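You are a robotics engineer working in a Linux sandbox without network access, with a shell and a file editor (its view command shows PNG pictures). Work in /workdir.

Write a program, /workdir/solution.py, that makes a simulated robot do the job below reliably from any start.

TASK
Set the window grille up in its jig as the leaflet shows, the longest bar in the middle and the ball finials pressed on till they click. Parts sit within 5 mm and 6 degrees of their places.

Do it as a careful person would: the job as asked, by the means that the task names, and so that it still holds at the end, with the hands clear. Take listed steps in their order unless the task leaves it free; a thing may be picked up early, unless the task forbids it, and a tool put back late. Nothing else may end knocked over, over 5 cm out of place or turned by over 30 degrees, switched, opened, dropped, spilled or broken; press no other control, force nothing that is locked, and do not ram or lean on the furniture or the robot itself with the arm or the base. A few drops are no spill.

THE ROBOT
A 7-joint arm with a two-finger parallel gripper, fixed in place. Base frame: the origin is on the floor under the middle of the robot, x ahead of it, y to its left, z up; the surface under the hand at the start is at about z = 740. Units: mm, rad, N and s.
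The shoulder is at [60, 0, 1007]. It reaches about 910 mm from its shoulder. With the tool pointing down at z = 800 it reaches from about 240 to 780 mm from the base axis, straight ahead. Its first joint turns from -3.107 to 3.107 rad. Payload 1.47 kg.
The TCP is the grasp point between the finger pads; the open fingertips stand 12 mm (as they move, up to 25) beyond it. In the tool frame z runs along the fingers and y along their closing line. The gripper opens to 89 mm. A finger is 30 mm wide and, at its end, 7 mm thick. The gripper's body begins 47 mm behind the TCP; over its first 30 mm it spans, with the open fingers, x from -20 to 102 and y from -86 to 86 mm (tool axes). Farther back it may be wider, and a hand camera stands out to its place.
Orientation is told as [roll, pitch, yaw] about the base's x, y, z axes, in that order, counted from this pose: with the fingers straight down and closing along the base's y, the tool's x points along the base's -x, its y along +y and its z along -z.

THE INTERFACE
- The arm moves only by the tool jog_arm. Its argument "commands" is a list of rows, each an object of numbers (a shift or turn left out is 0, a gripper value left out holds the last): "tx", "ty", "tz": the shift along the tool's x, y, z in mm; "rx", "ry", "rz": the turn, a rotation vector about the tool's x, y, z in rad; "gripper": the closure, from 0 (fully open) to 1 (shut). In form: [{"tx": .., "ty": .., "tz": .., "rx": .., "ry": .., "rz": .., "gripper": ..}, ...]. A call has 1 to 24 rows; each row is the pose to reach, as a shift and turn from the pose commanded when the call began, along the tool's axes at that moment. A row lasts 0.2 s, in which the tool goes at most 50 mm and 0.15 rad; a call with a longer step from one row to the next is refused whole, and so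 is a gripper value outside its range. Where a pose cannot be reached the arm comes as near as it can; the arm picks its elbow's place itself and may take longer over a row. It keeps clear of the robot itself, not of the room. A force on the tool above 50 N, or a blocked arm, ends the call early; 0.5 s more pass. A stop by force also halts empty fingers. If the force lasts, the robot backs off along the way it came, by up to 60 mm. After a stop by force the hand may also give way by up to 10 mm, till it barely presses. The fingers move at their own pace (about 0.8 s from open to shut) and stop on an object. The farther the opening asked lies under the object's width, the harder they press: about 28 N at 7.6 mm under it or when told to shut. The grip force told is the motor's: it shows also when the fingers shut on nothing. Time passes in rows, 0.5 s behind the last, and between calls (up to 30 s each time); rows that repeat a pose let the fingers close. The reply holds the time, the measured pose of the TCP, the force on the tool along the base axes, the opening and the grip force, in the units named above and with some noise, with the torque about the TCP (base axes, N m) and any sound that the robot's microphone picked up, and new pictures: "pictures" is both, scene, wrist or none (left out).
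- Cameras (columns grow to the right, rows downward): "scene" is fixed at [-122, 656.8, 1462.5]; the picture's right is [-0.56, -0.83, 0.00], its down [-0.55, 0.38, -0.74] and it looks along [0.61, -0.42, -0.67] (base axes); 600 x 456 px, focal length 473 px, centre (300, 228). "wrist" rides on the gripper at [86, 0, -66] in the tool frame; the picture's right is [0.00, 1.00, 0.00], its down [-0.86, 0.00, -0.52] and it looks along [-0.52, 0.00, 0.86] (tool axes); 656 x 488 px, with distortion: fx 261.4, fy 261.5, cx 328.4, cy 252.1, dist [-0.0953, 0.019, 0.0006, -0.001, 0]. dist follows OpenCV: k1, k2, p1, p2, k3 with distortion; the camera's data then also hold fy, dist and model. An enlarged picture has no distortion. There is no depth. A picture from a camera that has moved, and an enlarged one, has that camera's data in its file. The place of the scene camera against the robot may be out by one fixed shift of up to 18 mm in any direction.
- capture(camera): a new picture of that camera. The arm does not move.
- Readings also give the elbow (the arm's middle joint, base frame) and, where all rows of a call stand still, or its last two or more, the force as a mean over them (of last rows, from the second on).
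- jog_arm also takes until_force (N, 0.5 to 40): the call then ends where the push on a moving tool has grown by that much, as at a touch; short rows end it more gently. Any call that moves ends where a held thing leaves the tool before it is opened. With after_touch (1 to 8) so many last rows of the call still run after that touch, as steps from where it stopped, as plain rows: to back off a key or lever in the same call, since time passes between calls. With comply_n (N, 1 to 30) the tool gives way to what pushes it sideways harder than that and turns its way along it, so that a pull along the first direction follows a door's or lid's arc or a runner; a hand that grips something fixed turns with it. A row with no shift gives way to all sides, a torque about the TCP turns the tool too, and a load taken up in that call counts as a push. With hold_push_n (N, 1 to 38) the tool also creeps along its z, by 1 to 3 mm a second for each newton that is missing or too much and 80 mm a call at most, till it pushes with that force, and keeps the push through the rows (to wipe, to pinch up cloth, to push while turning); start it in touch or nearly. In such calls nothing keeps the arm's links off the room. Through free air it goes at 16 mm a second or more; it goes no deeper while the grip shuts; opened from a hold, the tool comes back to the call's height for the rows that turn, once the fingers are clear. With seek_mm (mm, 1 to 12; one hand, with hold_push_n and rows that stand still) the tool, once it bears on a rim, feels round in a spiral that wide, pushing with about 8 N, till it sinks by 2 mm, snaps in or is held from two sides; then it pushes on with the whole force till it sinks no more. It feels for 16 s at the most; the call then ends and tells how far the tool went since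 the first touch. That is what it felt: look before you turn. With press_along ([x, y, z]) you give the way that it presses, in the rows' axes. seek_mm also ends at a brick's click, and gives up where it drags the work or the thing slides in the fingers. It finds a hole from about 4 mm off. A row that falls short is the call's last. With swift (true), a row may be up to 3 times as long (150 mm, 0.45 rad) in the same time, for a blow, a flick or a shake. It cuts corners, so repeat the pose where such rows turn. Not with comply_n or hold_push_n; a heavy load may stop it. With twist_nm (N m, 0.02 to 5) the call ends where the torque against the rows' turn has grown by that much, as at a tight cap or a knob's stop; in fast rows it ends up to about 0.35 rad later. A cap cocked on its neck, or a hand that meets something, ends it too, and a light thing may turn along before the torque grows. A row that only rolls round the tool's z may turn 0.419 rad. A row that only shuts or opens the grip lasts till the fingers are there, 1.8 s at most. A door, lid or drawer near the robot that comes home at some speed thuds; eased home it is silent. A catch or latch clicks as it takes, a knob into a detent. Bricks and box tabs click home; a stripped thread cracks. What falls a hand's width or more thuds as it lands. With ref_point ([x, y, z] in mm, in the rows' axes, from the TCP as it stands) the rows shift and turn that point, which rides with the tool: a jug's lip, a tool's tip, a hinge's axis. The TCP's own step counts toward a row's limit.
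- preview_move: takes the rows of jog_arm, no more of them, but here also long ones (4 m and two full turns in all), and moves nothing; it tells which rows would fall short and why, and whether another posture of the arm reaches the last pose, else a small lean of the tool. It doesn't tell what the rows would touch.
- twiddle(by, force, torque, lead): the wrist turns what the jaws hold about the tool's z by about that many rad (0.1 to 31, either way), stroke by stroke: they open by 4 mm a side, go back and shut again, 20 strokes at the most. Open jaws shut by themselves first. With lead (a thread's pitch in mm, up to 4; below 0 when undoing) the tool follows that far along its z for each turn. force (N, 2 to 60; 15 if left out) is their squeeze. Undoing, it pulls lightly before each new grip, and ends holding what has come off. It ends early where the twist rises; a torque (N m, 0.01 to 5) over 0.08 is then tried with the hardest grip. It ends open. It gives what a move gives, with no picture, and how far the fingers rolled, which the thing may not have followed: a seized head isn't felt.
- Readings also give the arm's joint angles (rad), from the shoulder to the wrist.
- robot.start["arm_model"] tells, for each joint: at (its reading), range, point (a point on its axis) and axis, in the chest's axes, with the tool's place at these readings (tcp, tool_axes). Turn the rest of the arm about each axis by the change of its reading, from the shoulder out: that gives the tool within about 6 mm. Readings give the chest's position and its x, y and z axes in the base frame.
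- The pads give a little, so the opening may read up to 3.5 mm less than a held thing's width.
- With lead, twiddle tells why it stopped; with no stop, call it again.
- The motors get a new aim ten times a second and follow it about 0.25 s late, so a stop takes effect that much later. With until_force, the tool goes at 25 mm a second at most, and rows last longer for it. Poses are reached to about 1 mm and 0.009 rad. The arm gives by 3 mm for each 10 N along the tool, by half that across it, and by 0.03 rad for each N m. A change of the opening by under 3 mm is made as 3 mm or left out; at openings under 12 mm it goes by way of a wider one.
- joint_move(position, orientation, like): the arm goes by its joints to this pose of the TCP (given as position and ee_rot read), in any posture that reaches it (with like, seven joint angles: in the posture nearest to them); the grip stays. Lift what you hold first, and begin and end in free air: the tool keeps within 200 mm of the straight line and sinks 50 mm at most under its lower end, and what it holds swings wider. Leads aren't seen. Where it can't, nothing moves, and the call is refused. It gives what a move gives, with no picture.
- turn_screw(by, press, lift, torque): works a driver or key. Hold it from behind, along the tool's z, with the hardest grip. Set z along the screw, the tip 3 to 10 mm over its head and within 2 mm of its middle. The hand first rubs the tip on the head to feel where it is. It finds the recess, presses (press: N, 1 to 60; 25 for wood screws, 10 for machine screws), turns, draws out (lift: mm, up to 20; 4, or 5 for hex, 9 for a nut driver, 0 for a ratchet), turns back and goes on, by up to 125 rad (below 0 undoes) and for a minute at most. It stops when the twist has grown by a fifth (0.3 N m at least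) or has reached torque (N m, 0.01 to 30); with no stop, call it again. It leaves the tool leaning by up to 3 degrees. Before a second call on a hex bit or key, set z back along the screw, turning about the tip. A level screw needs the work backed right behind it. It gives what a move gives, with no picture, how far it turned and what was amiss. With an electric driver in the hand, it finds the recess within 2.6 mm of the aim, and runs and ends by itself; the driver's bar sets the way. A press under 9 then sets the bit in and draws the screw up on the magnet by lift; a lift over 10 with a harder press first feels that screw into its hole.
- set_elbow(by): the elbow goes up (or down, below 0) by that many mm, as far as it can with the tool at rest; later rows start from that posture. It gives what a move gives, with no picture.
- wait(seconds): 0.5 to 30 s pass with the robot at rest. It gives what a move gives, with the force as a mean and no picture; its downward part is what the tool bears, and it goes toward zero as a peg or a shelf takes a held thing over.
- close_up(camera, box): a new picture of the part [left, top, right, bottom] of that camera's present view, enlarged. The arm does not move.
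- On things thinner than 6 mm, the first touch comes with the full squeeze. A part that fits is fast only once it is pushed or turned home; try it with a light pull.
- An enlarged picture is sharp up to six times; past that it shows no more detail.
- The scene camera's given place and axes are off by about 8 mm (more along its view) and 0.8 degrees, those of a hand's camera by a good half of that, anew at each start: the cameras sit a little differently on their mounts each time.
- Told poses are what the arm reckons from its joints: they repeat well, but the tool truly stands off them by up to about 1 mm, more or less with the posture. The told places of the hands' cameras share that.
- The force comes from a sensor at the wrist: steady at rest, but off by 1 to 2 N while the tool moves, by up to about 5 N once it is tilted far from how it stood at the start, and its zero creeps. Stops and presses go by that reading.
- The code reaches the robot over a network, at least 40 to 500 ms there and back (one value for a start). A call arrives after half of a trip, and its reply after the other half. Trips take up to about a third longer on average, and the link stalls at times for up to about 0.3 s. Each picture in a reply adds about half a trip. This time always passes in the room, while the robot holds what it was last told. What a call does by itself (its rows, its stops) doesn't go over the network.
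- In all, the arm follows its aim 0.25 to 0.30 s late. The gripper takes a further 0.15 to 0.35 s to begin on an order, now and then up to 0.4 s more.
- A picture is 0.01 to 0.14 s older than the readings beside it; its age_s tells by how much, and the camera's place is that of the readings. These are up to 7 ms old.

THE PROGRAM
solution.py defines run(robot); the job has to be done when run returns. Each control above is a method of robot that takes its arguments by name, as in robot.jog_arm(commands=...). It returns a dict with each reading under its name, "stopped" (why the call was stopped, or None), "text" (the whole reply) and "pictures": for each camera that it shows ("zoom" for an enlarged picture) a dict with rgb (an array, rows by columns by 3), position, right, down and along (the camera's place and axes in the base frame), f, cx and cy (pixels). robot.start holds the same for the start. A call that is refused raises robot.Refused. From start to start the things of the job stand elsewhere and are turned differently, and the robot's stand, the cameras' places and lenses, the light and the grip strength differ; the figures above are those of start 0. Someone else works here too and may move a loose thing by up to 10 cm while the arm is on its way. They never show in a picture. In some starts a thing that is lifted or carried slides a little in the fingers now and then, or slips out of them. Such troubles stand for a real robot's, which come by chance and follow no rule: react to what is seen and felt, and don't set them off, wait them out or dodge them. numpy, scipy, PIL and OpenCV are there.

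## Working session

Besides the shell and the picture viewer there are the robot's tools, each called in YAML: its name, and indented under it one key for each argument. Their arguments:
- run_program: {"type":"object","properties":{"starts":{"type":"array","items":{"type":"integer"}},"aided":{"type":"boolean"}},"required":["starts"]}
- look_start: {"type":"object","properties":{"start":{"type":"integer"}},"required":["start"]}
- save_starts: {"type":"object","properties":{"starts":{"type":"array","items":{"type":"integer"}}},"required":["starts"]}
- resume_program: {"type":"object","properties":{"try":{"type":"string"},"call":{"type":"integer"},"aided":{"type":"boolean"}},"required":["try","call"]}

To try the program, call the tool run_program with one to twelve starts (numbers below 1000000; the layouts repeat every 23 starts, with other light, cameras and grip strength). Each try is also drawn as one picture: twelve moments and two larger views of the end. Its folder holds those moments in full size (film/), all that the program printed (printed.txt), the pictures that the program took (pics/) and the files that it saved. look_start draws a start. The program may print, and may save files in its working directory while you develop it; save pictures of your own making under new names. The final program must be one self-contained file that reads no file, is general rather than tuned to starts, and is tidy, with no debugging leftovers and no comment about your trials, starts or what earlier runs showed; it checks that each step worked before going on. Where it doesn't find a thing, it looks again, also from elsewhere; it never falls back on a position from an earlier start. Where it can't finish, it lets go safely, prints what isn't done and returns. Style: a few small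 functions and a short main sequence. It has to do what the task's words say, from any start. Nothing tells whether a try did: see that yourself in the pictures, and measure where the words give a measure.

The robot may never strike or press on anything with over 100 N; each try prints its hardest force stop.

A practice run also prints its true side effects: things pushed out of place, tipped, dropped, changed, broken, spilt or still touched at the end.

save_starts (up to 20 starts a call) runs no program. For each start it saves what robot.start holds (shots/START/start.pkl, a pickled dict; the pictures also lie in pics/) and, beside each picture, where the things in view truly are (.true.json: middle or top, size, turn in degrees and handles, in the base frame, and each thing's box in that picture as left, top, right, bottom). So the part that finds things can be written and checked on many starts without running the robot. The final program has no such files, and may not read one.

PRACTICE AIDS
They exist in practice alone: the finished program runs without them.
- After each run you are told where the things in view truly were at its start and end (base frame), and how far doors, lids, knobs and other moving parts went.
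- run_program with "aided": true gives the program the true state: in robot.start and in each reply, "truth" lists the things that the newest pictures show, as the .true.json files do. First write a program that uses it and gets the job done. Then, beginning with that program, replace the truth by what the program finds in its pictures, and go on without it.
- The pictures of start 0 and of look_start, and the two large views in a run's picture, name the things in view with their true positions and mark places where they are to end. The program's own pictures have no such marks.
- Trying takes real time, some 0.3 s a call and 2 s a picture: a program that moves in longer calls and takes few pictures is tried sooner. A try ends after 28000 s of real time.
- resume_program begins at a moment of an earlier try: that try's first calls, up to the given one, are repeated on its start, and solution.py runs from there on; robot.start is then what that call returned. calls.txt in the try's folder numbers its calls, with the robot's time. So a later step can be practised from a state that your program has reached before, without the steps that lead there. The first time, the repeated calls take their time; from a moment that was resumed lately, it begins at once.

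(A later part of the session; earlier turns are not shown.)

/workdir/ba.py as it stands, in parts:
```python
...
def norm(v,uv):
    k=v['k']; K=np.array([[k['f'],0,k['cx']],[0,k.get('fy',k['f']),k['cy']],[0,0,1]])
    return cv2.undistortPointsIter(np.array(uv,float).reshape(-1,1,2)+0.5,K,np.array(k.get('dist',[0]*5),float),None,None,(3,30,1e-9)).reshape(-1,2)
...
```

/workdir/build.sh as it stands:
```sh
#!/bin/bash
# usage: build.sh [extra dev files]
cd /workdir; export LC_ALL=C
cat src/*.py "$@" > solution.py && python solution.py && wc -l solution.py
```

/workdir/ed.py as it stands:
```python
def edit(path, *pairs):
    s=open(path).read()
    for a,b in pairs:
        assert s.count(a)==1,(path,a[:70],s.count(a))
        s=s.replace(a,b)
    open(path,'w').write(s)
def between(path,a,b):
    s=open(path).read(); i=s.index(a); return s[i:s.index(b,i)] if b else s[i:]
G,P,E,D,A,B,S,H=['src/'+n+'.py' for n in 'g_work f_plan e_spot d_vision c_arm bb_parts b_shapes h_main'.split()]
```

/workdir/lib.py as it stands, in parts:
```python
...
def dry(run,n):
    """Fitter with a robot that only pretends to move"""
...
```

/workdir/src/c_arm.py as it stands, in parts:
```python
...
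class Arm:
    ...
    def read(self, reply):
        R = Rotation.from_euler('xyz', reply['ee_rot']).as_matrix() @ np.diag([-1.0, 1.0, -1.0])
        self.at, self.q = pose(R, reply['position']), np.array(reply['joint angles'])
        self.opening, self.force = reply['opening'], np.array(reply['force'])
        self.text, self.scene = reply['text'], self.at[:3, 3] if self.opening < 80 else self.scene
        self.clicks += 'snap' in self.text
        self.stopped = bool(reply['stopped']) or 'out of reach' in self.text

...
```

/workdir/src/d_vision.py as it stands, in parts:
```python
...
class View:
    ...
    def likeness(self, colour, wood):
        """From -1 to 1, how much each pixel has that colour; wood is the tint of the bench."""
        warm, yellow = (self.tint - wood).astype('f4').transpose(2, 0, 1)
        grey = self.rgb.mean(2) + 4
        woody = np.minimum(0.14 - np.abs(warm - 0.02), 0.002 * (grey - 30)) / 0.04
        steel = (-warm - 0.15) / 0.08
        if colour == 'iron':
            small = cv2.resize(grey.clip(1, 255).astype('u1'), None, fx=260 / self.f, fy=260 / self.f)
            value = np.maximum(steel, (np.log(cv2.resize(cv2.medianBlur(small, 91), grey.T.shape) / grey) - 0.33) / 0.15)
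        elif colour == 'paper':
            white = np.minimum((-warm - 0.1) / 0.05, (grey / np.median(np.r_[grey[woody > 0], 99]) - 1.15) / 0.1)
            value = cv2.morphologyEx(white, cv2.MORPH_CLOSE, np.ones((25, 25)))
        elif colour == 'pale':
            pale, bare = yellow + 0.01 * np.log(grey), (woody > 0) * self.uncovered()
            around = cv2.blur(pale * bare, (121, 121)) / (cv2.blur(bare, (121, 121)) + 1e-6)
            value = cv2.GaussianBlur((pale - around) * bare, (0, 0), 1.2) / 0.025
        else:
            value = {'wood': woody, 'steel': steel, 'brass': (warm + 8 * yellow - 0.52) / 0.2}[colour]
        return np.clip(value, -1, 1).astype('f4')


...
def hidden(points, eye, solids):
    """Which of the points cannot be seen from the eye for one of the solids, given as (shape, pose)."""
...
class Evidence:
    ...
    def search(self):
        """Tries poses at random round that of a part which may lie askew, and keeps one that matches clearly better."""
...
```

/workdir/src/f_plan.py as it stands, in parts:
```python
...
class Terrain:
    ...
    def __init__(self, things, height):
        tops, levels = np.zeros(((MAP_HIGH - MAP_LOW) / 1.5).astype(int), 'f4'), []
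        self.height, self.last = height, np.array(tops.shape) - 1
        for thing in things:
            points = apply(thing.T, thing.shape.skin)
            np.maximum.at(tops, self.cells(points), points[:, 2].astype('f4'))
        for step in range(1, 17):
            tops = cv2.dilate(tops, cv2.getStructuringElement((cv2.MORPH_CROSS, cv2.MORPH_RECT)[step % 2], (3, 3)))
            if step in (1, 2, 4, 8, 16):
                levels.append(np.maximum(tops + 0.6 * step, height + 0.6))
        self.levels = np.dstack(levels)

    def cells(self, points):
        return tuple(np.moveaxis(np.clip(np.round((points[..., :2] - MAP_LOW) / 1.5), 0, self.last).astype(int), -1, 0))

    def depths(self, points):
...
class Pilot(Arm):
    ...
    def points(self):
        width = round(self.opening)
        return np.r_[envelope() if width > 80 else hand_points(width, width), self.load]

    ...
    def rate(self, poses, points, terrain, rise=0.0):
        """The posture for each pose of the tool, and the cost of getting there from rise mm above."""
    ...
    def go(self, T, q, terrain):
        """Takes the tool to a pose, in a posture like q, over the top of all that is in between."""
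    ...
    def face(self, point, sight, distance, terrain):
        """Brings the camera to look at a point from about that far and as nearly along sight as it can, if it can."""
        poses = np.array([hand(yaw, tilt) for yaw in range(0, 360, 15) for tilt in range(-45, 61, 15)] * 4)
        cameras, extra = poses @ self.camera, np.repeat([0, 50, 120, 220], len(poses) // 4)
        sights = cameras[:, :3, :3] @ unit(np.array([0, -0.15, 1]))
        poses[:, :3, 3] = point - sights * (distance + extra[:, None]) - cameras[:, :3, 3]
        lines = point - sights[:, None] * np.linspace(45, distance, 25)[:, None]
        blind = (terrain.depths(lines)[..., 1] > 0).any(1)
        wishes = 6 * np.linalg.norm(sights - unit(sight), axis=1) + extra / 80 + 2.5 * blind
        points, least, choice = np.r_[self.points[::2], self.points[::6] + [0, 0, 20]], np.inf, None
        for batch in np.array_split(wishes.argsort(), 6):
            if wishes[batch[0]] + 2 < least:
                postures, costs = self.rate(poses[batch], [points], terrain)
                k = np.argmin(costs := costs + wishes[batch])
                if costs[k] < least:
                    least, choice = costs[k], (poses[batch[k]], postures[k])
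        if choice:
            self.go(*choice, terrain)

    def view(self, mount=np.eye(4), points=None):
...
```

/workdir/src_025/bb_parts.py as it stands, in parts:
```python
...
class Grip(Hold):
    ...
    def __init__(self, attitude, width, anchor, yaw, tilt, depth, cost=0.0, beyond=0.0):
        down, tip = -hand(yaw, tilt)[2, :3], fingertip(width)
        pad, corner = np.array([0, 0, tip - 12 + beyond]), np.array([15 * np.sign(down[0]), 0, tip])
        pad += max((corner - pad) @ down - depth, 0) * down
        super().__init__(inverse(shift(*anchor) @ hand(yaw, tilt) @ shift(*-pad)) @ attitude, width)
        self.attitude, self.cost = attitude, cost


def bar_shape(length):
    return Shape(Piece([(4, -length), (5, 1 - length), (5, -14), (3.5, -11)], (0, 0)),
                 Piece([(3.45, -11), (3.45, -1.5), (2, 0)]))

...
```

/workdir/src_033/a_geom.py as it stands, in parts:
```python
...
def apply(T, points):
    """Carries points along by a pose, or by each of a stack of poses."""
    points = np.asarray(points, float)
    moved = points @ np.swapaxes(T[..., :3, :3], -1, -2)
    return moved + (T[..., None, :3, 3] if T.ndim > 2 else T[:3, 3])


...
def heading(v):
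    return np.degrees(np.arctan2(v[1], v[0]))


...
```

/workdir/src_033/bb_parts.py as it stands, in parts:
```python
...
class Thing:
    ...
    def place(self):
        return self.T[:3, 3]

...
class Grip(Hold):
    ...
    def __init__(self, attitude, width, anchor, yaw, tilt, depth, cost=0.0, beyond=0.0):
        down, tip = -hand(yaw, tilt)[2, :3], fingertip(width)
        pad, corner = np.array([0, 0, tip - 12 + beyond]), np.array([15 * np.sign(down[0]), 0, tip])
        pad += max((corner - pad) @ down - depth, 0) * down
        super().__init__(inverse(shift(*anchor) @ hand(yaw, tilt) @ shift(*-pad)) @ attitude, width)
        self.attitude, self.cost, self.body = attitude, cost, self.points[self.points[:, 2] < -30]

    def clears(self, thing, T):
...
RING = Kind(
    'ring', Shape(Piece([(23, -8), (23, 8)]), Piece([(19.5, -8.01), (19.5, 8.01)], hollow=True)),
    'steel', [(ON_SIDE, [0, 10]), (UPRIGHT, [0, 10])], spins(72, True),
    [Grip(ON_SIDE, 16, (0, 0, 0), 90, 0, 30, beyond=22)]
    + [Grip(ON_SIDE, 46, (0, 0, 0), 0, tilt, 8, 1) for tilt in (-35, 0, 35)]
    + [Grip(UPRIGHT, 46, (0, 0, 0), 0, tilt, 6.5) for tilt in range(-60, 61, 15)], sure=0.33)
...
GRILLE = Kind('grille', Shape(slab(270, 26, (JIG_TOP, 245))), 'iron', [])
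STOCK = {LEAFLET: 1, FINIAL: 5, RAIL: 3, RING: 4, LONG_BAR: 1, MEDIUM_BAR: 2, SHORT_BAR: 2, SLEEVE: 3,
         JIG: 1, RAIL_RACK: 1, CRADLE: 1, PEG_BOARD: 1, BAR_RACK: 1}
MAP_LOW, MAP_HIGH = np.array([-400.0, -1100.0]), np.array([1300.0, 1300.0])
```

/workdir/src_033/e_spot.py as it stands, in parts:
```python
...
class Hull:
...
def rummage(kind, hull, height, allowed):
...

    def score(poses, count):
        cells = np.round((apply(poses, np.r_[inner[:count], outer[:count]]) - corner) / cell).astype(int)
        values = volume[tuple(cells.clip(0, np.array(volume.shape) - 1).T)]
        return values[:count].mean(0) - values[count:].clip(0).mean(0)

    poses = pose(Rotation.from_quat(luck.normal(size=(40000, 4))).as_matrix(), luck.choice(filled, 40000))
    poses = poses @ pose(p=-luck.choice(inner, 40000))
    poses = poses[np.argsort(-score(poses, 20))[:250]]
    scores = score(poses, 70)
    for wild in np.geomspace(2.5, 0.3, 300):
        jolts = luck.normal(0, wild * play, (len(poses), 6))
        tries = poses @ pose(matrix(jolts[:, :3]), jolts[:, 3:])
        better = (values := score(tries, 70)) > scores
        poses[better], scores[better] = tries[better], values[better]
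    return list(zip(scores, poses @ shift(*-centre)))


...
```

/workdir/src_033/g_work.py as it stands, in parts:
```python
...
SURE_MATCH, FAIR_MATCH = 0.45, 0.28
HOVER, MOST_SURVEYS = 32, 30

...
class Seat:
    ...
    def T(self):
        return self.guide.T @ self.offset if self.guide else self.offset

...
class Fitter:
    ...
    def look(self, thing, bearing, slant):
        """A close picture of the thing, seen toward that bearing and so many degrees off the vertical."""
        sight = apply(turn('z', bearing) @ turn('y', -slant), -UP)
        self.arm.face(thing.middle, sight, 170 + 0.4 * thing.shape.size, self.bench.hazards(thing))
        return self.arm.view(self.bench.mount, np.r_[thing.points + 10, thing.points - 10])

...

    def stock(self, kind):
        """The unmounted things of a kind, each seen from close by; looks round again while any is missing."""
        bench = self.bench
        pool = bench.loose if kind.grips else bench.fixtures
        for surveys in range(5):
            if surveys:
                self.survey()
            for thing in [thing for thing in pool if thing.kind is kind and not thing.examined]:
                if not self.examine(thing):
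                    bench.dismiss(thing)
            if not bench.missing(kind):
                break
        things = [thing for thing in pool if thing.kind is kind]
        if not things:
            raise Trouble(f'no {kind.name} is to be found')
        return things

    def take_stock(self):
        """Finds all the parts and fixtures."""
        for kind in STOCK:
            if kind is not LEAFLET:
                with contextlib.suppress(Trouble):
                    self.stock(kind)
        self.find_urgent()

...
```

```bash
cd /workdir && export OMP_NUM_THREADS=1 && python - <<'E'
from ed import *
edit(D,("""            small = cv2.resize(grey.clip(1, 255).astype('u1'), None, fx=260 / self.f, fy=260 / self.f)
            value = np.maximum(steel, (np.log(cv2.resize(cv2.medianBlur(small, 91), grey.T.shape) / grey) - 0.33) / 0.15)
""","""            small = cv2.resize(grey.clip(1, 255).astype('u1'), None, fx=260 / self.f, fy=260 / self.f)
            around = cv2.resize(cv2.medianBlur(small, 91), grey.T.shape)
            value = np.maximum(steel, (np.log(around / grey) - 0.33) / 0.15)
"""))
edit(P,('''        points, least, choice = np.r_[self.points[::2], self.points[::6] + [0, 0, 20]], np.inf, None
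        for batch in np.array_split(wishes.argsort(), 6):
            if wishes[batch[0]] + 2 < least:
                postures, costs = self.rate(poses[batch], [points], terrain)
                k = np.argmin(costs := costs + wishes[batch])
                if costs[k] < least:
                    least, choice = costs[k], (poses[batch[k]], postures[k])
        if choice:
            self.go(*choice, terrain)
''','''        points = np.r_[self.points[::2], self.points[::6] + [0, 0, 20]]
        for batch in np.array_split(wishes.argsort(), 6):
            postures, costs = self.rate(poses[batch], [points], terrain)
            k = np.argmin(costs + wishes[batch])
            if np.isfinite(costs[k]):
                return self.go(poses[batch[k]], postures[k], terrain)
'''))
edit(G,("HOVER, MOST_SURVEYS = 32, 30","HOVER, MOST_SURVEYS = 32, 45"),
('''    def stock(self, kind):
''','''    def stock(self, kind, patience=4):
'''),("for surveys in range(5):","for surveys in range(patience + 1):"),("                    self.stock(kind)\n","                    self.stock(kind, 2)\n"))
E
awk '$1>=985 && $1<=1102' runs/033_start20/dev/log.txt | cut -c1-170 | grep -v credit
```

```text
 988   1757  177    fit#147 finial m=0.70 d=[ 0.4  0.4 -0.5] r=[ 1.5 -0.8 -0. ] 
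 988   1757  177    fit#148 finial m=0.65 d=[ 0.3  0.2 -0.2] r=[ 0. -0. -0.] 
 988   1757  178   sits -> True
 988   1757  178  install ==== finial [115.7  -1.7 206.2]
 988   1757  179   plans -> 42 best 1.3 held [-5.7 -0.  19.2]
 988   1757  179   take finial [-258.1  175.4   29.9] yaw 79 tilt 42
 993   1765  179    fit#149 finial m=0.55 d=[ 0.7  0.2 -0.5] r=[-0.1  0.1  0.1] 
1001   1777  180    hold#150 m=58/63/64/64/63/38/40 d=[-1.4 -0.2  1.1] r=[-0.7 -2.4  0.7] op=22.8 
1001   1777  180   take -> op 22.8 held [-6.8  0.2 20.4]
1001   1777  180   put 
1005   1793  180    trail 58 rows 14.2s off 0.4 op 22.8
1006   1795  180    loaded swing 0.62 op 22.8
1009   1797  180    hold#151 m=52/61/62/62/25/23/26 d=[-1.8 -0.1  3. ] r=[ 0.1  3.3 -0.2] op=22.8 
1012   1800  181    hold#152 m=62/62/60/62/25/26/24 d=[-0.1 -0.1 -0. ] r=[-0.1 -0.1  0.1] op=22.8 
1012   1800  181    fit#153 short bar m=0.69 d=[-0.3  0.4  0. ] r=[-0.1 -0.1 -0. ] 
1014   1804  181    lower [135.7 -13.4 218.6] yaw -30 tilt -45
1015   1806  181       ~ jog_arm row 5: F changed by as m z 967.7 F [-0.7, 1.5, -0.6] op 22.8
1016   1807  181     seek 
1017   1810  181        ~ jog_arm row 4: it sank and bears z 960.9 F [-1.6, 1.1, 0.5] op 22.8
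1017   1810  181    lower -> True [134.9 -13.3 219.3] F [-1.6  1.1  0.5]
1029   1825  181    press -> False
1033   1829  181    hold#154 m= d=[13.2  0.8 14.7] r=[-0.3  0.1 -0.1] op=17.9 
1033   1829  181    TROUBLE in put the finial has slipped out
1033   1829  181   recover 
1034   1831  181    put 
1035   1833  182     loaded swing 0.50 op 17.9
1038   1840  182     loaded swing 2.91 op 17.9
1042   1843  182     hold#155 m= d=[ -42.6  429.5 -144.4] r=[ 16.1 -66.5 121.5] op=17.9 
1042   1843  182     TROUBLE in put the finial has slipped out
1044   1846  182    lay_down 
1044   1846  182     put 
1047   1857  182      trail 39 rows 9.3s off 0.8 op 17.9
1048   1858  182      loaded swing 0.33 op 17.9
1052   1862  182      hold#156 m= d=[-263.9  -61.8   14.3] r=[126.    4.2 128. ] op=17.9 
1052   1862  182      TROUBLE in put the finial has slipped out
1052   1862  182     TROUBLE in lay_down the finial has slipped out
1054   1865  182    feel_down 
1057   1875  182     trail 37 rows 9.1s off 1.0 op 17.9
1058   1876  182     loaded swing 0.17 op 17.9
1063   1885  183   review 250
1063   1885  183    examine finial [-140.2  141.1   11.2]
1078   1911  187     fit#157 finial m=0.51 d=[ 0. -0. -0.] r=[0. 0. 0.] 
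1078   1911  187    examine -> True
1078   1911  187    examine finial [-464.3   47.8   11.1]
1090   1935  191     fit#158 finial m=0.51 d=[ 0.  0. -0.] r=[ 0. -0. -0.] 
1090   1935  191    examine -> True
1090   1935  191    examine finial [-256.8  183.1   11.3]
1102   1960  195     weigh moved [ 6.2  3.4 -3.4] 167
1102   1960  195     fit#159 finial m=0.24 d=[ 0.1 -0.1  0. ] r=[-0.  0. -0.] 
1102   1960  195    examine -> False
1102   1960  195    survey 
```

```bash
cd /workdir && python - <<'E'
import re,glob
for run in sorted(glob.glob('runs/0[23]*/dev/log.txt')):
    out=[];n0=None
    for l in open(run):
        if 'lower -> True' in l: n0=int(l.split()[0])
        if 'snap' in l:
            m=re.search(r'F \[.*, (.*)\] op (.*)',l); out.append(f"{int(l.split()[0])-n0}:{float(m[1]):.0f}")
        if 'press -> False' in l: out.append('X')
    if out: print(run.split('/')[1][:3]+'_'+run.split('/')[1][9:],*out,end=' | ')
E
```

```text
021_2 5:29 4:23 3:19 4:22 3:17 | 021_3 7:26 3:18 10:25 4:16 3:11 | 021_5 4:15 6:23 6:21 3:14 4:12 | 022_0 5:18 5:19 8:22 6:26 5:19 | 022_7 5:19 X 3:10 6:28 4:17 4:14 | 022_8 5:19 6:26 4:16 7:26 6:24 | 023_10 5:20 4:15 4:17 4:18 6:22 | 023_2 6:33 4:23 3:18 4:22 3:16 | 023_3 7:25 4:16 9:25 4:16 5:16 | 024_1 5:19 5:16 6:21 6:24 6:23 | 024_9 4:20 5:22 4:21 4:17 3:14 | 025_12 4:13 4:16 5:18 4:16 5:20 | 025_15 4:14 4:16 3:12 5:22 4:19 | 025_16 6:21 7:27 5:19 6:25 4:18 | 027_13 6:22 3:11 4:16 5:23 3:12 | 027_14 4:17 3:17 5:25 4:21 4:19 | 028_28 5:15 7:22 7:23 7:26 5:21 | 028_31 7:27 7:22 7:24 X 6:18 4:18 | 028_34 5:16 4:18 4:17 6:17 4:18 | 028_36 7:23 4:16 6:22 3:10 6:25 | 028_37 4:20 3:16 4:17 4:21 5:24 | 029_17 5:20 6:22 4:20 7:25 5:19 | 029_18 4:15 3:14 3:15 5:21 4:15 | 029_26 6:22 6:26 6:18 7:27 7:26 | 029_29 6:28 4:23 5:23 4:19 5:24 | 032_25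 3:12 5:23 3:12 6:25 5:21 | 033_20 7:23 X 4:13 4:16 4:15 5:19 | 033_38 5:19 5:20 6:27 5:22 5:21 | 033_39 4:12 4:15 8:21 7:21 6:19 | 033_40 5:19 6:26 4:19 7:21 4:19 | 033_41 6:22 5:22 4:16 3:16 6:24 | 033_43 4:16 4:13 6:24 5:17 7:23 | 033_44 5:20 5:25 5:15 6:24 5:21 | 
```

```bash
cd /workdir && ./build.sh hooks.py && awk 'length>120' src/*.py; cp -r src src_034; rm -rf runs/033*/pics; export OMP_NUM_THREADS=1; cat > t75.py <<'E'
exec(open('lib.py').read())
f=dry('033_start42',420); b=f.bench
for t in b.loose:
    if t.kind is RING and t.place[1]>700:
        o=heading(t.place-f.arm.kin.shoulder)
        for side in (-55,55):
            t0=time.time(); f.look(t,o+side,30); cam=f.arm.at@f.arm.camera; print(cam[:3,3],np.linalg.norm(cam[:3,3]-t.middle),hidden(t.points[:50],cam[:3,3],[(u.shape,u.T) for u in b.around(t)]).mean(),time.time()-t0)
E
python t75.py
```

```text
1952 solution.py
[201.55 758.5  944.49] 196.7910233378382 0.0 0.908195972442627
[ 409.56  640.79 1014.23] 316.7910233378385 0.0 0.9119555950164795
```

run_program:
  starts: [42,45,46,47,48,49,50,51,52,53]

```text
start 42: the program ran to its end; ended at 2144 s after 1171 calls; force stops 0; side effects: none; picture: runs/034_start42/film.png
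truly, at the start (base frame, mm): punched rail middle [700.0, 93.0, 766.0], turned -45.0 degrees; punched rail middle [732.0, 124.0, 766.0], turned -45.0 degrees; punched rail middle [773.0, 167.0, 766.0], turned -46.0 degrees; short square bar middle [372.0, 554.0, 844.0], turned -45.0 degrees; medium square bar middle [270.0, 656.0, 857.0], turned -45.0 degrees; long square bar middle [236.0, 690.0, 869.0], turned -45.0 degrees; medium square bar middle [304.0, 622.0, 857.0], turned -45.0 degrees; short square bar middle [338.0, 588.0, 844.0], turned -45.0 degrees; knuckled sleeve middle [121.0, 644.0, 770.0], turned 115.0 degrees; knuckled sleeve middle [216.0, 503.0, 770.0], turned -152.0 degrees; knuckled sleeve middle [614.0, 321.0, 770.0], turned 114.0 degrees; scroll ring middle [274.0, 776.0, 763.0], turned 79.0 degrees; scroll ring middle [426.0, 236.0, 763.0], turned 126.0 degrees; scroll ring middle [240.0, 271.0, 763.0], turned -179.0 degrees; scroll ring middle [398.0, 620.0, 763.0], turned 62.0 degrees; ball finial middle [452.0, 158.0, 750.0], turned -38.0 degrees
truly, at the end (base frame, mm): punched rail middle [468.0, 326.0, 910.0], turned 135.0 degrees; punched rail middle [467.0, 326.0, 856.0], turned -45.0 degrees; punched rail middle [467.0, 326.0, 788.0], turned -45.0 degrees; short square bar middle [549.0, 243.0, 844.0], turned -135.0 degrees; medium square bar middle [426.0, 366.0, 857.0], turned 45.0 degrees; long square bar middle [467.0, 325.0, 870.0], turned -45.0 degrees; medium square bar middle [508.0, 285.0, 857.0], turned -135.0 degrees; short square bar middle [385.0, 408.0, 845.0], turned -134.0 degrees; knuckled sleeve middle [467.0, 326.0, 822.0], turned -177.0 degrees; knuckled sleeve middle [549.0, 244.0, 822.0], turned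 112.0 degrees; knuckled sleeve middle [385.0, 408.0, 822.0], turned 107.0 degrees; scroll ring middle [448.0, 346.0, 883.0], turned 135.0 degrees; scroll ring middle [406.0, 387.0, 883.0], turned -45.0 degrees; scroll ring middle [488.0, 305.0, 883.0], turned 136.0 degrees; scroll ring middle [528.0, 264.0, 883.0], turned -45.0 degrees; ball finial middle [468.0, 325.0, 991.0], turned -55.0 degrees

start 45: the program ran to its end; ended at 2599 s after 1586 calls; force stops 0; side effects: none; picture: runs/034_start45/film.png
truly, at the start (base frame, mm): punched rail middle [696.0, 93.0, 766.0], turned -44.0 degrees; punched rail middle [728.0, 124.0, 766.0], turned -44.0 degrees; punched rail middle [775.0, 164.0, 766.0], turned -44.0 degrees; short square bar middle [372.0, 554.0, 844.0], turned -45.0 degrees; medium square bar middle [270.0, 656.0, 857.0], turned -45.0 degrees; long square bar middle [236.0, 690.0, 869.0], turned -45.0 degrees; medium square bar middle [304.0, 622.0, 857.0], turned -45.0 degrees; short square bar middle [338.0, 588.0, 844.0], turned -45.0 degrees; knuckled sleeve middle [154.0, 352.0, 770.0], turned 127.0 degrees; knuckled sleeve middle [161.0, 646.0, 770.0], turned 99.0 degrees; knuckled sleeve middle [255.0, 256.0, 770.0], turned 55.0 degrees; scroll ring middle [381.0, 616.0, 763.0], turned 27.0 degrees; scroll ring middle [337.0, 484.0, 748.0], turned -132.0 degrees; scroll ring middle [483.0, 193.0, 763.0], turned 22.0 degrees; scroll ring middle [520.0, 354.0, 763.0], turned 162.0 degrees; ball finial middle [339.0, 361.0, 750.0], turned -65.0 degrees
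truly, at the end (base frame, mm): punched rail middle [467.0, 324.0, 910.0], turned -45.0 degrees; punched rail middle [467.0, 325.0, 856.0], turned -45.0 degrees; punched rail middle [467.0, 325.0, 788.0], turned -45.0 degrees; short square bar middle [549.0, 243.0, 844.0], turned -135.0 degrees; medium square bar middle [426.0, 366.0, 857.0], turned 45.0 degrees; long square bar middle [467.0, 325.0, 870.0], turned -45.0 degrees; medium square bar middle [508.0, 284.0, 857.0], turned -135.0 degrees; short square bar middle [385.0, 407.0, 845.0], turned -135.0 degrees; knuckled sleeve middle [467.0, 325.0, 822.0], turned -124.0 degrees; knuckled sleeve middle [384.0, 407.0, 822.0], turned 33.0 degrees; knuckled sleeve middle [548.0, 242.0, 822.0], turned -28.0 degrees; scroll ring middle [486.0, 305.0, 883.0], turned 135.0 degrees; scroll ring middle [406.0, 385.0, 883.0], turned -45.0 degrees; scroll ring middle [447.0, 345.0, 883.0], turned 136.0 degrees; scroll ring middle [527.0, 264.0, 883.0], turned 135.0 degrees; ball finial middle [467.0, 325.0, 991.0], turned 122.0 degrees
Trying again: the ring does not go in as it is held.
Trying again: the ring does not go in as it is held.

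start 46: the program did not end by itself; ended at 64 s after 50 calls; force stops 0; side effects: none; picture: runs/034_start46/film.png
truly, at the start (base frame, mm): punched rail middle [764.0, 9.0, 766.0], turned -46.0 degrees; punched rail middle [802.0, 47.0, 766.0], turned -46.0 degrees; punched rail middle [841.0, 92.0, 766.0], turned -45.0 degrees; short square bar middle [443.0, 484.0, 844.0], turned -45.0 degrees; medium square bar middle [341.0, 586.0, 857.0], turned -45.0 degrees; long square bar middle [307.0, 619.0, 869.0], turned -45.0 degrees; medium square bar middle [375.0, 552.0, 857.0], turned -45.0 degrees; short square bar middle [409.0, 518.0, 844.0], turned -45.0 degrees; knuckled sleeve middle [472.0, 512.0, 770.0], turned 99.0 degrees; knuckled sleeve middle [594.0, 313.0, 770.0], turned 32.0 degrees; knuckled sleeve middle [477.0, 143.0, 770.0], turned -172.0 degrees; scroll ring middle [237.0, 559.0, 763.0], turned -65.0 degrees; scroll ring middle [334.0, 338.0, 763.0], turned 146.0 degrees; scroll ring middle [551.0, 523.0, 763.0], turned 19.0 degrees; scroll ring middle [257.0, 254.0, 763.0], turned 78.0 degrees; ball finial middle [388.0, 139.0, 750.0], turned 171.0 degrees
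truly, at the end (base frame, mm): punched rail middle [764.0, 9.0, 766.0], turned -46.0 degrees; punched rail middle [802.0, 47.0, 766.0], turned -46.0 degrees; punched rail middle [841.0, 92.0, 766.0], turned -45.0 degrees; short square bar middle [443.0, 484.0, 844.0], turned -45.0 degrees; medium square bar middle [341.0, 586.0, 857.0], turned -45.0 degrees; long square bar middle [307.0, 619.0, 869.0], turned -45.0 degrees; medium square bar middle [375.0, 552.0, 857.0], turned -45.0 degrees; short square bar middle [409.0, 518.0, 844.0], turned -45.0 degrees; knuckled sleeve middle [472.0, 512.0, 770.0], turned 99.0 degrees; knuckled sleeve middle [594.0, 313.0, 770.0], turned 32.0 degrees; knuckled sleeve middle [477.0, 143.0, 770.0], turned -172.0 degrees; scroll ring middle [237.0, 559.0, 763.0], turned -65.0 degrees; scroll ring middle [334.0, 338.0, 763.0], turned 146.0 degrees; scroll ring middle [551.0, 523.0, 763.0], turned 19.0 degrees; scroll ring middle [257.0, 254.0, 763.0], turned 78.0 degrees; ball finial middle [388.0, 139.0, 750.0], turned 171.0 degrees

start 47: the program ran to its end; ended at 2430 s after 1294 calls; force stops 0; side effects: none; picture: runs/034_start47/film.png
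truly, at the start (base frame, mm): punched rail middle [622.0, 156.0, 766.0], turned -45.0 degrees; punched rail middle [661.0, 195.0, 766.0], turned -45.0 degrees; punched rail middle [700.0, 233.0, 766.0], turned -45.0 degrees; short square bar middle [301.0, 625.0, 844.0], turned -45.0 degrees; medium square bar middle [199.0, 727.0, 857.0], turned -45.0 degrees; long square bar middle [165.0, 761.0, 869.0], turned -45.0 degrees; medium square bar middle [233.0, 693.0, 857.0], turned -45.0 degrees; short square bar middle [267.0, 659.0, 844.0], turned -45.0 degrees; knuckled sleeve middle [41.0, 470.0, 770.0], turned -49.0 degrees; knuckled sleeve middle [175.0, 555.0, 770.0], turned -141.0 degrees; knuckled sleeve middle [262.0, 550.0, 770.0], turned 62.0 degrees; scroll ring middle [230.0, 470.0, 763.0], turned 103.0 degrees; scroll ring middle [368.0, 498.0, 763.0], turned -58.0 degrees; scroll ring middle [241.0, 792.0, 748.0], turned -30.0 degrees; scroll ring middle [450.0, 487.0, 763.0], turned -156.0 degrees; ball finial middle [449.0, 395.0, 763.0], turned -66.0 degrees
truly, at the end (base frame, mm): punched rail middle [396.0, 396.0, 788.0], turned 135.0 degrees; punched rail middle [396.0, 397.0, 856.0], turned 135.0 degrees; punched rail middle [397.0, 396.0, 910.0], turned -45.0 degrees; short square bar middle [478.0, 314.0, 844.0], turned -135.0 degrees; medium square bar middle [355.0, 437.0, 857.0], turned -45.0 degrees; long square bar middle [396.0, 396.0, 869.0], turned 45.0 degrees; medium square bar middle [437.0, 355.0, 857.0], turned 135.0 degrees; short square bar middle [314.0, 478.0, 844.0], turned -135.0 degrees; knuckled sleeve middle [478.0, 315.0, 822.0], turned -155.0 degrees; knuckled sleeve middle [314.0, 479.0, 822.0], turned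 -140.0 degrees; knuckled sleeve middle [396.0, 397.0, 822.0], turned 135.0 degrees; scroll ring middle [376.0, 416.0, 883.0], turned 135.0 degrees; scroll ring middle [418.0, 376.0, 883.0], turned -45.0 degrees; scroll ring middle [335.0, 457.0, 883.0], turned -45.0 degrees; scroll ring middle [458.0, 335.0, 883.0], turned 135.0 degrees; ball finial middle [314.0, 478.0, 941.0], turned 119.0 degrees

start 48: the program ran to its end; ended at 3827 s after 2024 calls; force stops 0; side effects: none; picture: runs/034_start48/film.png
truly, at the start (base frame, mm): punched rail middle [443.0, -383.0, 766.0], turned -88.0 degrees; punched rail middle [497.0, -380.0, 766.0], turned -91.0 degrees; punched rail middle [552.0, -381.0, 766.0], turned -92.0 degrees; short square bar middle [555.0, 179.0, 844.0], turned -90.0 degrees; medium square bar middle [555.0, 323.0, 857.0], turned -90.0 degrees; long square bar middle [555.0, 371.0, 869.0], turned -90.0 degrees; medium square bar middle [555.0, 275.0, 857.0], turned -90.0 degrees; short square bar middle [555.0, 227.0, 844.0], turned -90.0 degrees; knuckled sleeve middle [396.0, 207.0, 770.0], turned -97.0 degrees; knuckled sleeve middle [419.0, 312.0, 770.0], turned -104.0 degrees; knuckled sleeve middle [258.0, 197.0, 770.0], turned 114.0 degrees; scroll ring middle [516.0, 105.0, 763.0], turned -114.0 degrees; scroll ring middle [552.0, 438.0, 763.0], turned 150.0 degrees; scroll ring middle [427.0, 279.0, 763.0], turned 98.0 degrees; scroll ring middle [251.0, -202.0, 763.0], turned -170.0 degrees; ball finial middle [291.0, -143.0, 750.0], turned -92.0 degrees
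truly, at the end (base frame, mm): punched rail middle [460.0, -51.0, 910.0], turned 90.0 degrees; punched rail middle [460.0, -50.0, 856.0], turned 90.0 degrees; punched rail middle [460.0, -50.0, 788.0], turned -90.0 degrees; short square bar middle [460.0, -166.0, 844.0], turned 180.0 degrees; medium square bar middle [460.0, 8.0, 857.0], turned 0.0 degrees; long square bar middle [460.0, -50.0, 869.0], turned -90.0 degrees; medium square bar middle [460.0, -109.0, 857.0], turned 180.0 degrees; short square bar middle [460.0, 66.0, 844.0], turned -180.0 degrees; knuckled sleeve middle [460.0, -166.0, 822.0], turned -177.0 degrees; knuckled sleeve middle [460.0, 67.0, 822.0], turned -152.0 degrees; knuckled sleeve middle [461.0, -50.0, 822.0], turned 68.0 degrees; scroll ring middle [460.0, -22.0, 883.0], turned -90.0 degrees; scroll ring middle [461.0, -137.0, 883.0], turned 90.0 degrees; scroll ring middle [459.0, 36.0, 883.0], turned 91.0 degrees; scroll ring middle [461.0, -81.0, 883.0], turned 90.0 degrees; ball finial middle [460.0, 8.0, 966.0], turned 75.0 degrees
Trying again: the medium bar has slipped out.
Trying again: a move was cut short.
Trying again: a move was cut short.
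Trying again: the finial has slipped out.
Trying again: a move was cut short.
Trying again: the finial has slipped out.

start 49: the program ran to its end; ended at 2326 s after 1514 calls; force stops 0; side effects: none; picture: runs/034_start49/film.png
truly, at the start (base frame, mm): punched rail middle [764.0, 14.0, 766.0], turned -45.0 degrees; punched rail middle [802.0, 51.0, 766.0], turned -46.0 degrees; punched rail middle [841.0, 92.0, 766.0], turned -45.0 degrees; short square bar middle [443.0, 484.0, 844.0], turned -45.0 degrees; medium square bar middle [341.0, 586.0, 857.0], turned -45.0 degrees; long square bar middle [307.0, 619.0, 869.0], turned -45.0 degrees; medium square bar middle [375.0, 552.0, 857.0], turned -45.0 degrees; short square bar middle [409.0, 518.0, 844.0], turned -45.0 degrees; knuckled sleeve middle [147.0, 375.0, 770.0], turned -56.0 degrees; knuckled sleeve middle [635.0, 408.0, 770.0], turned -159.0 degrees; knuckled sleeve middle [390.0, 328.0, 770.0], turned 44.0 degrees; scroll ring middle [140.0, 557.0, 763.0], turned -116.0 degrees; scroll ring middle [396.0, 238.0, 763.0], turned -62.0 degrees; scroll ring middle [242.0, 317.0, 763.0], turned 50.0 degrees; scroll ring middle [382.0, 122.0, 763.0], turned 152.0 degrees; ball finial middle [458.0, 184.0, 750.0], turned 149.0 degrees
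truly, at the end (base frame, mm): punched rail middle [538.0, 254.0, 856.0], turned 135.0 degrees; punched rail middle [538.0, 254.0, 910.0], turned 135.0 degrees; punched rail middle [538.0, 254.0, 788.0], turned 135.0 degrees; short square bar middle [619.0, 173.0, 844.0], turned -135.0 degrees; medium square bar middle [496.0, 295.0, 857.0], turned -135.0 degrees; long square bar middle [537.0, 255.0, 870.0], turned -45.0 degrees; medium square bar middle [579.0, 213.0, 857.0], turned -136.0 degrees; short square bar middle [455.0, 337.0, 845.0], turned -135.0 degrees; knuckled sleeve middle [619.0, 173.0, 822.0], turned 160.0 degrees; knuckled sleeve middle [538.0, 255.0, 822.0], turned -59.0 degrees; knuckled sleeve middle [456.0, 337.0, 822.0], turned -38.0 degrees; scroll ring middle [600.0, 194.0, 883.0], turned 134.0 degrees; scroll ring middle [476.0, 316.0, 883.0], turned -45.0 degrees; scroll ring middle [558.0, 234.0, 883.0], turned -45.0 degrees; scroll ring middle [518.0, 274.0, 883.0], turned -45.0 degrees; ball finial middle [497.0, 295.0, 966.0], turned 88.0 degrees

start 50: the program ran to its end; ended at 2334 s after 1248 calls; force stops 0; side effects: none; picture: runs/034_start50/film.png
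truly, at the start (base frame, mm): punched rail middle [500.0, -430.0, 766.0], turned -90.0 degrees; punched rail middle [560.0, -434.0, 766.0], turned -89.0 degrees; punched rail middle [610.0, -430.0, 766.0], turned -90.0 degrees; short square bar middle [605.0, 129.0, 844.0], turned -90.0 degrees; medium square bar middle [605.0, 273.0, 857.0], turned -90.0 degrees; long square bar middle [605.0, 321.0, 869.0], turned -90.0 degrees; medium square bar middle [605.0, 225.0, 857.0], turned -90.0 degrees; short square bar middle [605.0, 177.0, 844.0], turned -90.0 degrees; knuckled sleeve middle [601.0, -14.0, 770.0], turned -37.0 degrees; knuckled sleeve middle [740.0, 55.0, 770.0], turned 67.0 degrees; knuckled sleeve middle [402.0, -92.0, 770.0], turned -21.0 degrees; scroll ring middle [540.0, 102.0, 763.0], turned 94.0 degrees; scroll ring middle [553.0, 233.0, 763.0], turned 78.0 degrees; scroll ring middle [430.0, 51.0, 763.0], turned -71.0 degrees; scroll ring middle [326.0, 313.0, 763.0], turned -140.0 degrees; ball finial middle [637.0, -251.0, 750.0], turned -145.0 degrees
truly, at the end (base frame, mm): punched rail middle [510.0, -100.0, 788.0], turned -90.0 degrees; punched rail middle [510.0, -100.0, 856.0], turned -90.0 degrees; punched rail middle [510.0, -101.0, 910.0], turned 90.0 degrees; short square bar middle [510.0, -216.0, 844.0], turned 180.0 degrees; medium square bar middle [510.0, -42.0, 857.0], turned 180.0 degrees; long square bar middle [510.0, -100.0, 869.0], turned -90.0 degrees; medium square bar middle [510.0, -159.0, 857.0], turned 180.0 degrees; short square bar middle [510.0, 16.0, 844.0], turned 180.0 degrees; knuckled sleeve middle [510.0, -217.0, 822.0], turned -92.0 degrees; knuckled sleeve middle [511.0, 16.0, 822.0], turned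 1.0 degrees; knuckled sleeve middle [510.0, -100.0, 822.0], turned -92.0 degrees; scroll ring middle [510.0, -131.0, 883.0], turned -90.0 degrees; scroll ring middle [511.0, -13.0, 883.0], turned 90.0 degrees; scroll ring middle [510.0, -71.0, 883.0], turned -90.0 degrees; scroll ring middle [510.0, -188.0, 883.0], turned 90.0 degrees; ball finial middle [510.0, -100.0, 991.0], turned 45.0 degrees

start 51: the program ran to its end; ended at 1914 s after 1210 calls; force stops 0; side effects: none; picture: runs/034_start51/film.png
truly, at the start (base frame, mm): punched rail middle [728.0, 50.0, 766.0], turned -45.0 degrees; punched rail middle [767.0, 89.0, 766.0], turned -45.0 degrees; punched rail middle [808.0, 128.0, 766.0], turned -48.0 degrees; short square bar middle [407.0, 519.0, 844.0], turned -45.0 degrees; medium square bar middle [305.0, 621.0, 857.0], turned -45.0 degrees; long square bar middle [271.0, 655.0, 869.0], turned -45.0 degrees; medium square bar middle [339.0, 587.0, 857.0], turned -45.0 degrees; short square bar middle [373.0, 553.0, 844.0], turned -45.0 degrees; knuckled sleeve middle [134.0, 436.0, 770.0], turned -66.0 degrees; knuckled sleeve middle [281.0, 510.0, 770.0], turned 158.0 degrees; knuckled sleeve middle [213.0, 530.0, 770.0], turned -148.0 degrees; scroll ring middle [317.0, 370.0, 763.0], turned -179.0 degrees; scroll ring middle [100.0, 523.0, 763.0], turned 12.0 degrees; scroll ring middle [175.0, 571.0, 763.0], turned 139.0 degrees; scroll ring middle [362.0, 455.0, 763.0], turned 27.0 degrees; ball finial middle [545.0, 352.0, 750.0], turned -35.0 degrees
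truly, at the end (base frame, mm): punched rail middle [501.0, 290.0, 856.0], turned -45.0 degrees; punched rail middle [501.0, 291.0, 910.0], turned 135.0 degrees; punched rail middle [502.0, 290.0, 788.0], turned 135.0 degrees; short square bar middle [584.0, 208.0, 844.0], turned -135.0 degrees; medium square bar middle [461.0, 331.0, 857.0], turned -135.0 degrees; long square bar middle [502.0, 290.0, 869.0], turned -45.0 degrees; medium square bar middle [543.0, 249.0, 857.0], turned -135.0 degrees; short square bar middle [420.0, 372.0, 845.0], turned -135.0 degrees; knuckled sleeve middle [584.0, 208.0, 822.0], turned 160.0 degrees; knuckled sleeve middle [419.0, 372.0, 822.0], turned -142.0 degrees; knuckled sleeve middle [502.0, 291.0, 822.0], turned -57.0 degrees; scroll ring middle [440.0, 353.0, 883.0], turned 135.0 degrees; scroll ring middle [522.0, 270.0, 883.0], turned -46.0 degrees; scroll ring middle [563.0, 229.0, 883.0], turned -45.0 degrees; scroll ring middle [480.0, 311.0, 883.0], turned 135.0 degrees; ball finial middle [584.0, 208.0, 941.0], turned -45.0 degrees

start 52: the program ran to its end; ended at 2037 s after 1254 calls; force stops 0; side effects: none; picture: runs/034_start52/film.png
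truly, at the start (base frame, mm): punched rail middle [440.0, -481.0, 766.0], turned -90.0 degrees; punched rail middle [505.0, -480.0, 766.0], turned -90.0 degrees; punched rail middle [558.0, -483.0, 766.0], turned -84.0 degrees; short square bar middle [555.0, 79.0, 844.0], turned -90.0 degrees; medium square bar middle [555.0, 223.0, 857.0], turned -90.0 degrees; long square bar middle [555.0, 271.0, 869.0], turned -90.0 degrees; medium square bar middle [555.0, 175.0, 857.0], turned -90.0 degrees; short square bar middle [555.0, 127.0, 844.0], turned -90.0 degrees; knuckled sleeve middle [627.0, -12.0, 770.0], turned 55.0 degrees; knuckled sleeve middle [367.0, -114.0, 770.0], turned 73.0 degrees; knuckled sleeve middle [566.0, -244.0, 770.0], turned 86.0 degrees; scroll ring middle [396.0, 101.0, 763.0], turned -179.0 degrees; scroll ring middle [282.0, -166.0, 763.0], turned 33.0 degrees; scroll ring middle [378.0, -52.0, 748.0], turned -98.0 degrees; scroll ring middle [308.0, -97.0, 763.0], turned -51.0 degrees; ball finial middle [387.0, -209.0, 750.0], turned -97.0 degrees
truly, at the end (base frame, mm): punched rail middle [460.0, -151.0, 788.0], turned -90.0 degrees; punched rail middle [460.0, -151.0, 856.0], turned 90.0 degrees; punched rail middle [460.0, -152.0, 910.0], turned 90.0 degrees; short square bar middle [460.0, -267.0, 845.0], turned -180.0 degrees; medium square bar middle [460.0, -93.0, 857.0], turned -180.0 degrees; long square bar middle [460.0, -151.0, 870.0], turned -90.0 degrees; medium square bar middle [460.0, -209.0, 857.0], turned -179.0 degrees; short square bar middle [460.0, -35.0, 845.0], turned 0.0 degrees; knuckled sleeve middle [460.0, -266.0, 822.0], turned 90.0 degrees; knuckled sleeve middle [460.0, -34.0, 822.0],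 turned -179.0 degrees; knuckled sleeve middle [460.0, -150.0, 822.0], turned 67.0 degrees; scroll ring middle [461.0, -238.0, 883.0], turned 89.0 degrees; scroll ring middle [460.0, -123.0, 883.0], turned 89.0 degrees; scroll ring middle [459.0, -65.0, 883.0], turned -90.0 degrees; scroll ring middle [460.0, -180.0, 883.0], turned -90.0 degrees; ball finial middle [460.0, -210.0, 966.0], turned -68.0 degrees

start 53: the program did not end by itself; ended at 1067 s after 605 calls; force stops 0; side effects: none; picture: runs/034_start53/film.png
truly, at the start (base frame, mm): punched rail middle [658.0, 120.0, 766.0], turned -45.0 degrees; punched rail middle [705.0, 166.0, 766.0], turned -48.0 degrees; punched rail middle [739.0, 207.0, 766.0], turned -45.0 degrees; short square bar middle [336.0, 590.0, 844.0], turned -45.0 degrees; medium square bar middle [235.0, 692.0, 857.0], turned -45.0 degrees; long square bar middle [201.0, 726.0, 869.0], turned -45.0 degrees; medium square bar middle [269.0, 658.0, 857.0], turned -45.0 degrees; short square bar middle [303.0, 624.0, 844.0], turned -45.0 degrees; knuckled sleeve middle [144.0, 392.0, 770.0], turned 93.0 degrees; knuckled sleeve middle [192.0, 510.0, 770.0], turned -121.0 degrees; knuckled sleeve middle [308.0, 238.0, 770.0], turned -120.0 degrees; scroll ring middle [24.0, 526.0, 763.0], turned -30.0 degrees; scroll ring middle [71.0, 684.0, 763.0], turned 6.0 degrees; scroll ring middle [276.0, 502.0, 763.0], turned -147.0 degrees; scroll ring middle [375.0, 206.0, 763.0], turned 57.0 degrees; ball finial middle [231.0, 260.0, 750.0], turned -107.0 degrees
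truly, at the end (base frame, mm): punched rail middle [432.0, 361.0, 788.0], turned -45.0 degrees; punched rail middle [705.0, 166.0, 766.0], turned -48.0 degrees; punched rail middle [739.0, 207.0, 766.0], turned -45.0 degrees; short square bar middle [513.0, 279.0, 844.0], turned -135.0 degrees; medium square bar middle [390.0, 402.0, 857.0], turned 45.0 degrees; long square bar middle [431.0, 361.0, 870.0], turned -45.0 degrees; medium square bar middle [472.0, 320.0, 857.0], turned 45.0 degrees; short square bar middle [349.0, 443.0, 845.0], turned -135.0 degrees; knuckled sleeve middle [144.0, 392.0, 770.0], turned 93.0 degrees; knuckled sleeve middle [192.0, 510.0, 770.0], turned -121.0 degrees; knuckled sleeve middle [308.0, 238.0, 770.0], turned -120.0 degrees; scroll ring middle [24.0, 526.0, 763.0], turned -30.0 degrees; scroll ring middle [71.0, 684.0, 763.0], turned 6.0 degrees; scroll ring middle [276.0, 502.0, 763.0], turned -147.0 degrees; scroll ring middle [375.0, 206.0, 763.0], turned 57.0 degrees; ball finial middle [231.0, 260.0, 750.0], turned -107.0 degrees
```

```bash
cd /workdir; for s in 46 53; do echo "== $s"; cat runs/034_start$s/printed.txt | tail -5; tail -4 runs/034_start$s/dev/log.txt | cut -c1-150; tail -3 runs/034_start$s/calls.txt; ls -la --time-style=full-iso runs/034_start$s/dev/log.txt; done; free -m; nproc; dmesg 2>/dev/null | tail -8; cat /sys/fs/cgroup/memory.max /sys/fs/cgroup/memory.events 2>/dev/null; grep -h " end " runs/034*/dev/log.txt; for s in 42 45 47 48 49 50 51 52; do echo -n "$s:$(grep -c snap runs/034_start$s/dev/log.txt) "; done
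```

```text
== 46
  50     64    6   best -> leaflet [898. 254. 868.]
  50     64    8   best -> finial [ 762. -126.  745.] finial [631. -93. 746.] finial [468.  54. 745.] finial [698.   2. 750.] finial [388. 140. 746.]
  50     64   16   best -> rail [804.  48. 761.] rail [766.  10. 762.] rail [843.  93. 761.]
  50     64   21   best -> ring [237. 561. 759.] ring [551. 525. 759.] ring [256. 256. 760.] ring [334. 340. 759.]
48 62.5 s joint_move
49 63.6 s wait
50 63.7 s capture
-rw-r--r-- 1 agent agent 489 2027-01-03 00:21:26.042708197 +0000 runs/034_start46/dev/log.txt
== 53
 599   1056  162    hold#74 m=63/64/64/63/50/48/50 d=[ 0.  -0.2  0. ] r=[-0.  0. -0.] op=9.9 
 599   1056  162    fit#75 rail m=0.48 d=[ 0.1 -0.1 -0.2] r=[-0. -0.  0.] 
 601   1060  162    lower [ -0.1   4.5 229.4] yaw -90 tilt 20
 602   1064  162    lower -> True [  0.4   4.5 229.1] F [-0.1  0.1  0.7]
603 1064.5 s jog_arm
604 1065.8 s jog_arm
605 1067.3 s jog_arm
-rw-r--r-- 1 agent agent 14464 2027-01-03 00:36:05.929467173 +0000 runs/034_start53/dev/log.txt
               total        used        free      shared  buff/cache   available
Mem:            3984         325        3705          13         155        3659
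Swap:              0           0           0
2
1171   2143  204  end 498 MB
1585   2598  283  end 566 MB
1292   2430  240  end 483 MB
2024   3826  342  end 618 MB
1514   2326  252  end 497 MB
1248   2333  210  end 477 MB
1210   1914  209  end 459 MB
1254   2037  226  end 478 MB
42:5 45:5 47:5 48:5 49:5 50:5 51:5 52:5 
```

```bash
cd /workdir && export OMP_NUM_THREADS=1 && python - <<'E'
from ed import *
edit(B,("""        self.attitude, self.cost, self.body = attitude, cost, self.points[self.points[:, 2] < -30]
""","""        self.attitude, self.cost = attitude, cost

    @property
    def body(self):
        return self.points[self.points[:, 2] < -30]
"""))
edit(P,('''        tops, levels = np.zeros(((MAP_HIGH - MAP_LOW) / 1.5).astype(int), 'f4'), []
        self.height, self.last = height, np.array(tops.shape) - 1
        for thing in things:
            points = apply(thing.T, thing.shape.skin)
            np.maximum.at(tops, self.cells(points), points[:, 2].astype('f4'))
''','''        points = np.vstack([np.zeros((1, 3))] + [apply(thing.T, thing.shape.skin) for thing in things])
        self.height, self.low = height, points.min(0)[:2] - 30
        self.last = ((points.max(0)[:2] + 30 - self.low) / 1.5).astype(int)
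        tops, levels = np.zeros(self.last + 1, 'f4'), []
        np.maximum.at(tops, self.cells(points), points[:, 2].astype('f4'))
'''),('''        return tuple(np.moveaxis(np.clip(np.round((points[..., :2] - MAP_LOW) / 1.5), 0, self.last).astype(int), -1, 0))
''','''        cells = np.clip(np.round((points[..., :2] - self.low) / 1.5), 0, self.last).astype(int)
        return cells[..., 0], cells[..., 1]
'''))
edit(E,("""    poses = poses[np.argsort(-score(poses, 20))[:250]]
""","""    poses = poses[np.argsort(-np.concatenate([score(batch, 20) for batch in np.split(poses, 20)]))[:250]]
"""))
E
python t76.py; python - <<'E'
exec(open('/workdir/lib.py').read())
print({k.name:(len(k.shape.skin),len(k.grips)) for k in [*STOCK,GRILLE]})
E
```

```text
imports                      rss 92 hwm 91 traced [0, 0] 0s
module                       rss 130 hwm 130 traced [31, 34] 2s
15 views                     rss 211 hwm 211 traced [99, 108] 2s
bench                        rss 237 hwm 247 traced [99, 135] 3s
gauge                        rss 231 hwm 306 traced [99, 175] 6s
leaflet 13 levels            rss 315 hwm 318 traced [146, 182] 7s
finial 13 levels             rss 312 hwm 318 traced [152, 181] 9s
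rail 7 levels                rss 313 hwm 318 traced [150, 185] 12s
ring 18 levels               rss 322 hwm 322 traced [156, 191] 15s
long bar 16 levels           rss 324 hwm 333 traced [157, 191] 17s
medium bar 25 levels         rss 326 hwm 344 traced [162, 201] 19s
short bar 32 levels          rss 327 hwm 344 traced [166, 203] 20s
sleeve 43 levels             rss 327 hwm 344 traced [171, 198] 21s
jig 8 levels                 rss 341 hwm 344 traced [155, 191] 23s
rail rack 12 levels          rss 341 hwm 344 traced [156, 181] 24s
ring cradle 12 levels        rss 347 hwm 361 traced [157, 200] 25s
peg board 14 levels          rss 347 hwm 361 traced [158, 199] 26s
bar rack 18 levels           rss 347 hwm 361 traced [159, 197] 27s
[('lea', 654, -274, 746), ('jig', 460, -50, 739), ('rai', 505, -380, 739), ('rin', 339, 220, 741), ('peg', 340, -340, 740), ('bar', 555, 275, 740), ('fin', 286, -141, 750), ('fin', 281, -238, 749), ('fin', 384, -408, 749), ('fin', 254, -421, 750), ('fin', 287, -385, 749), ('rai', 552, -381, 765), ('rai', 497, -381, 765), ('rai', 443, -383, 765), ('rin', 515, 105, 763), ('rin', 427, 279, 763), ('rin', 251, -202, 762), ('rin', 551, 438, 762), ('lon', 555, 370, 984), ('med', 555, 323, 959), ('med', 555, 275, 959), ('sho', 555, 179, 934), ('sho', 556, 226, 934), ('sle', 257, 197, 769), ('sle', 396, 206, 769), ('sle', 418, 312, 769)]
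terrain                      rss 304 hwm 361 traced [129, 159] 27s
ring 39 levels               rss 343 hwm 361 traced [175, 210] 31s
medium bar 86 levels         rss 356 hwm 407 traced [195, 273] 36s
dry                          rss 284 hwm 407 traced [115, 195] 36s
urgent                       rss 300 hwm 407 traced [115, 158] 42s
choose                       rss 300 hwm 407 traced [115, 157] 45s
go                           rss 308 hwm 407 traced [118, 157] 45s
look                         rss 318 hwm 407 traced [118, 162] 45s
aside                        rss 318 hwm 407 traced [118, 160] 46s
{'leaflet': (67156, 0), 'finial': (3157, 82), 'rail': (9596, 225), 'ring': (3066, 13), 'long bar': (4638, 67), 'medium bar': (4162, 68), 'short bar': (3686, 69), 'sleeve': (3298, 32), 'jig': (60584, 0), 'rail rack': (41650, 0), 'ring cradle': (20788, 0), 'peg board': (13774, 0), 'bar rack': (32808, 0), 'grille': (61698, 0)}
```

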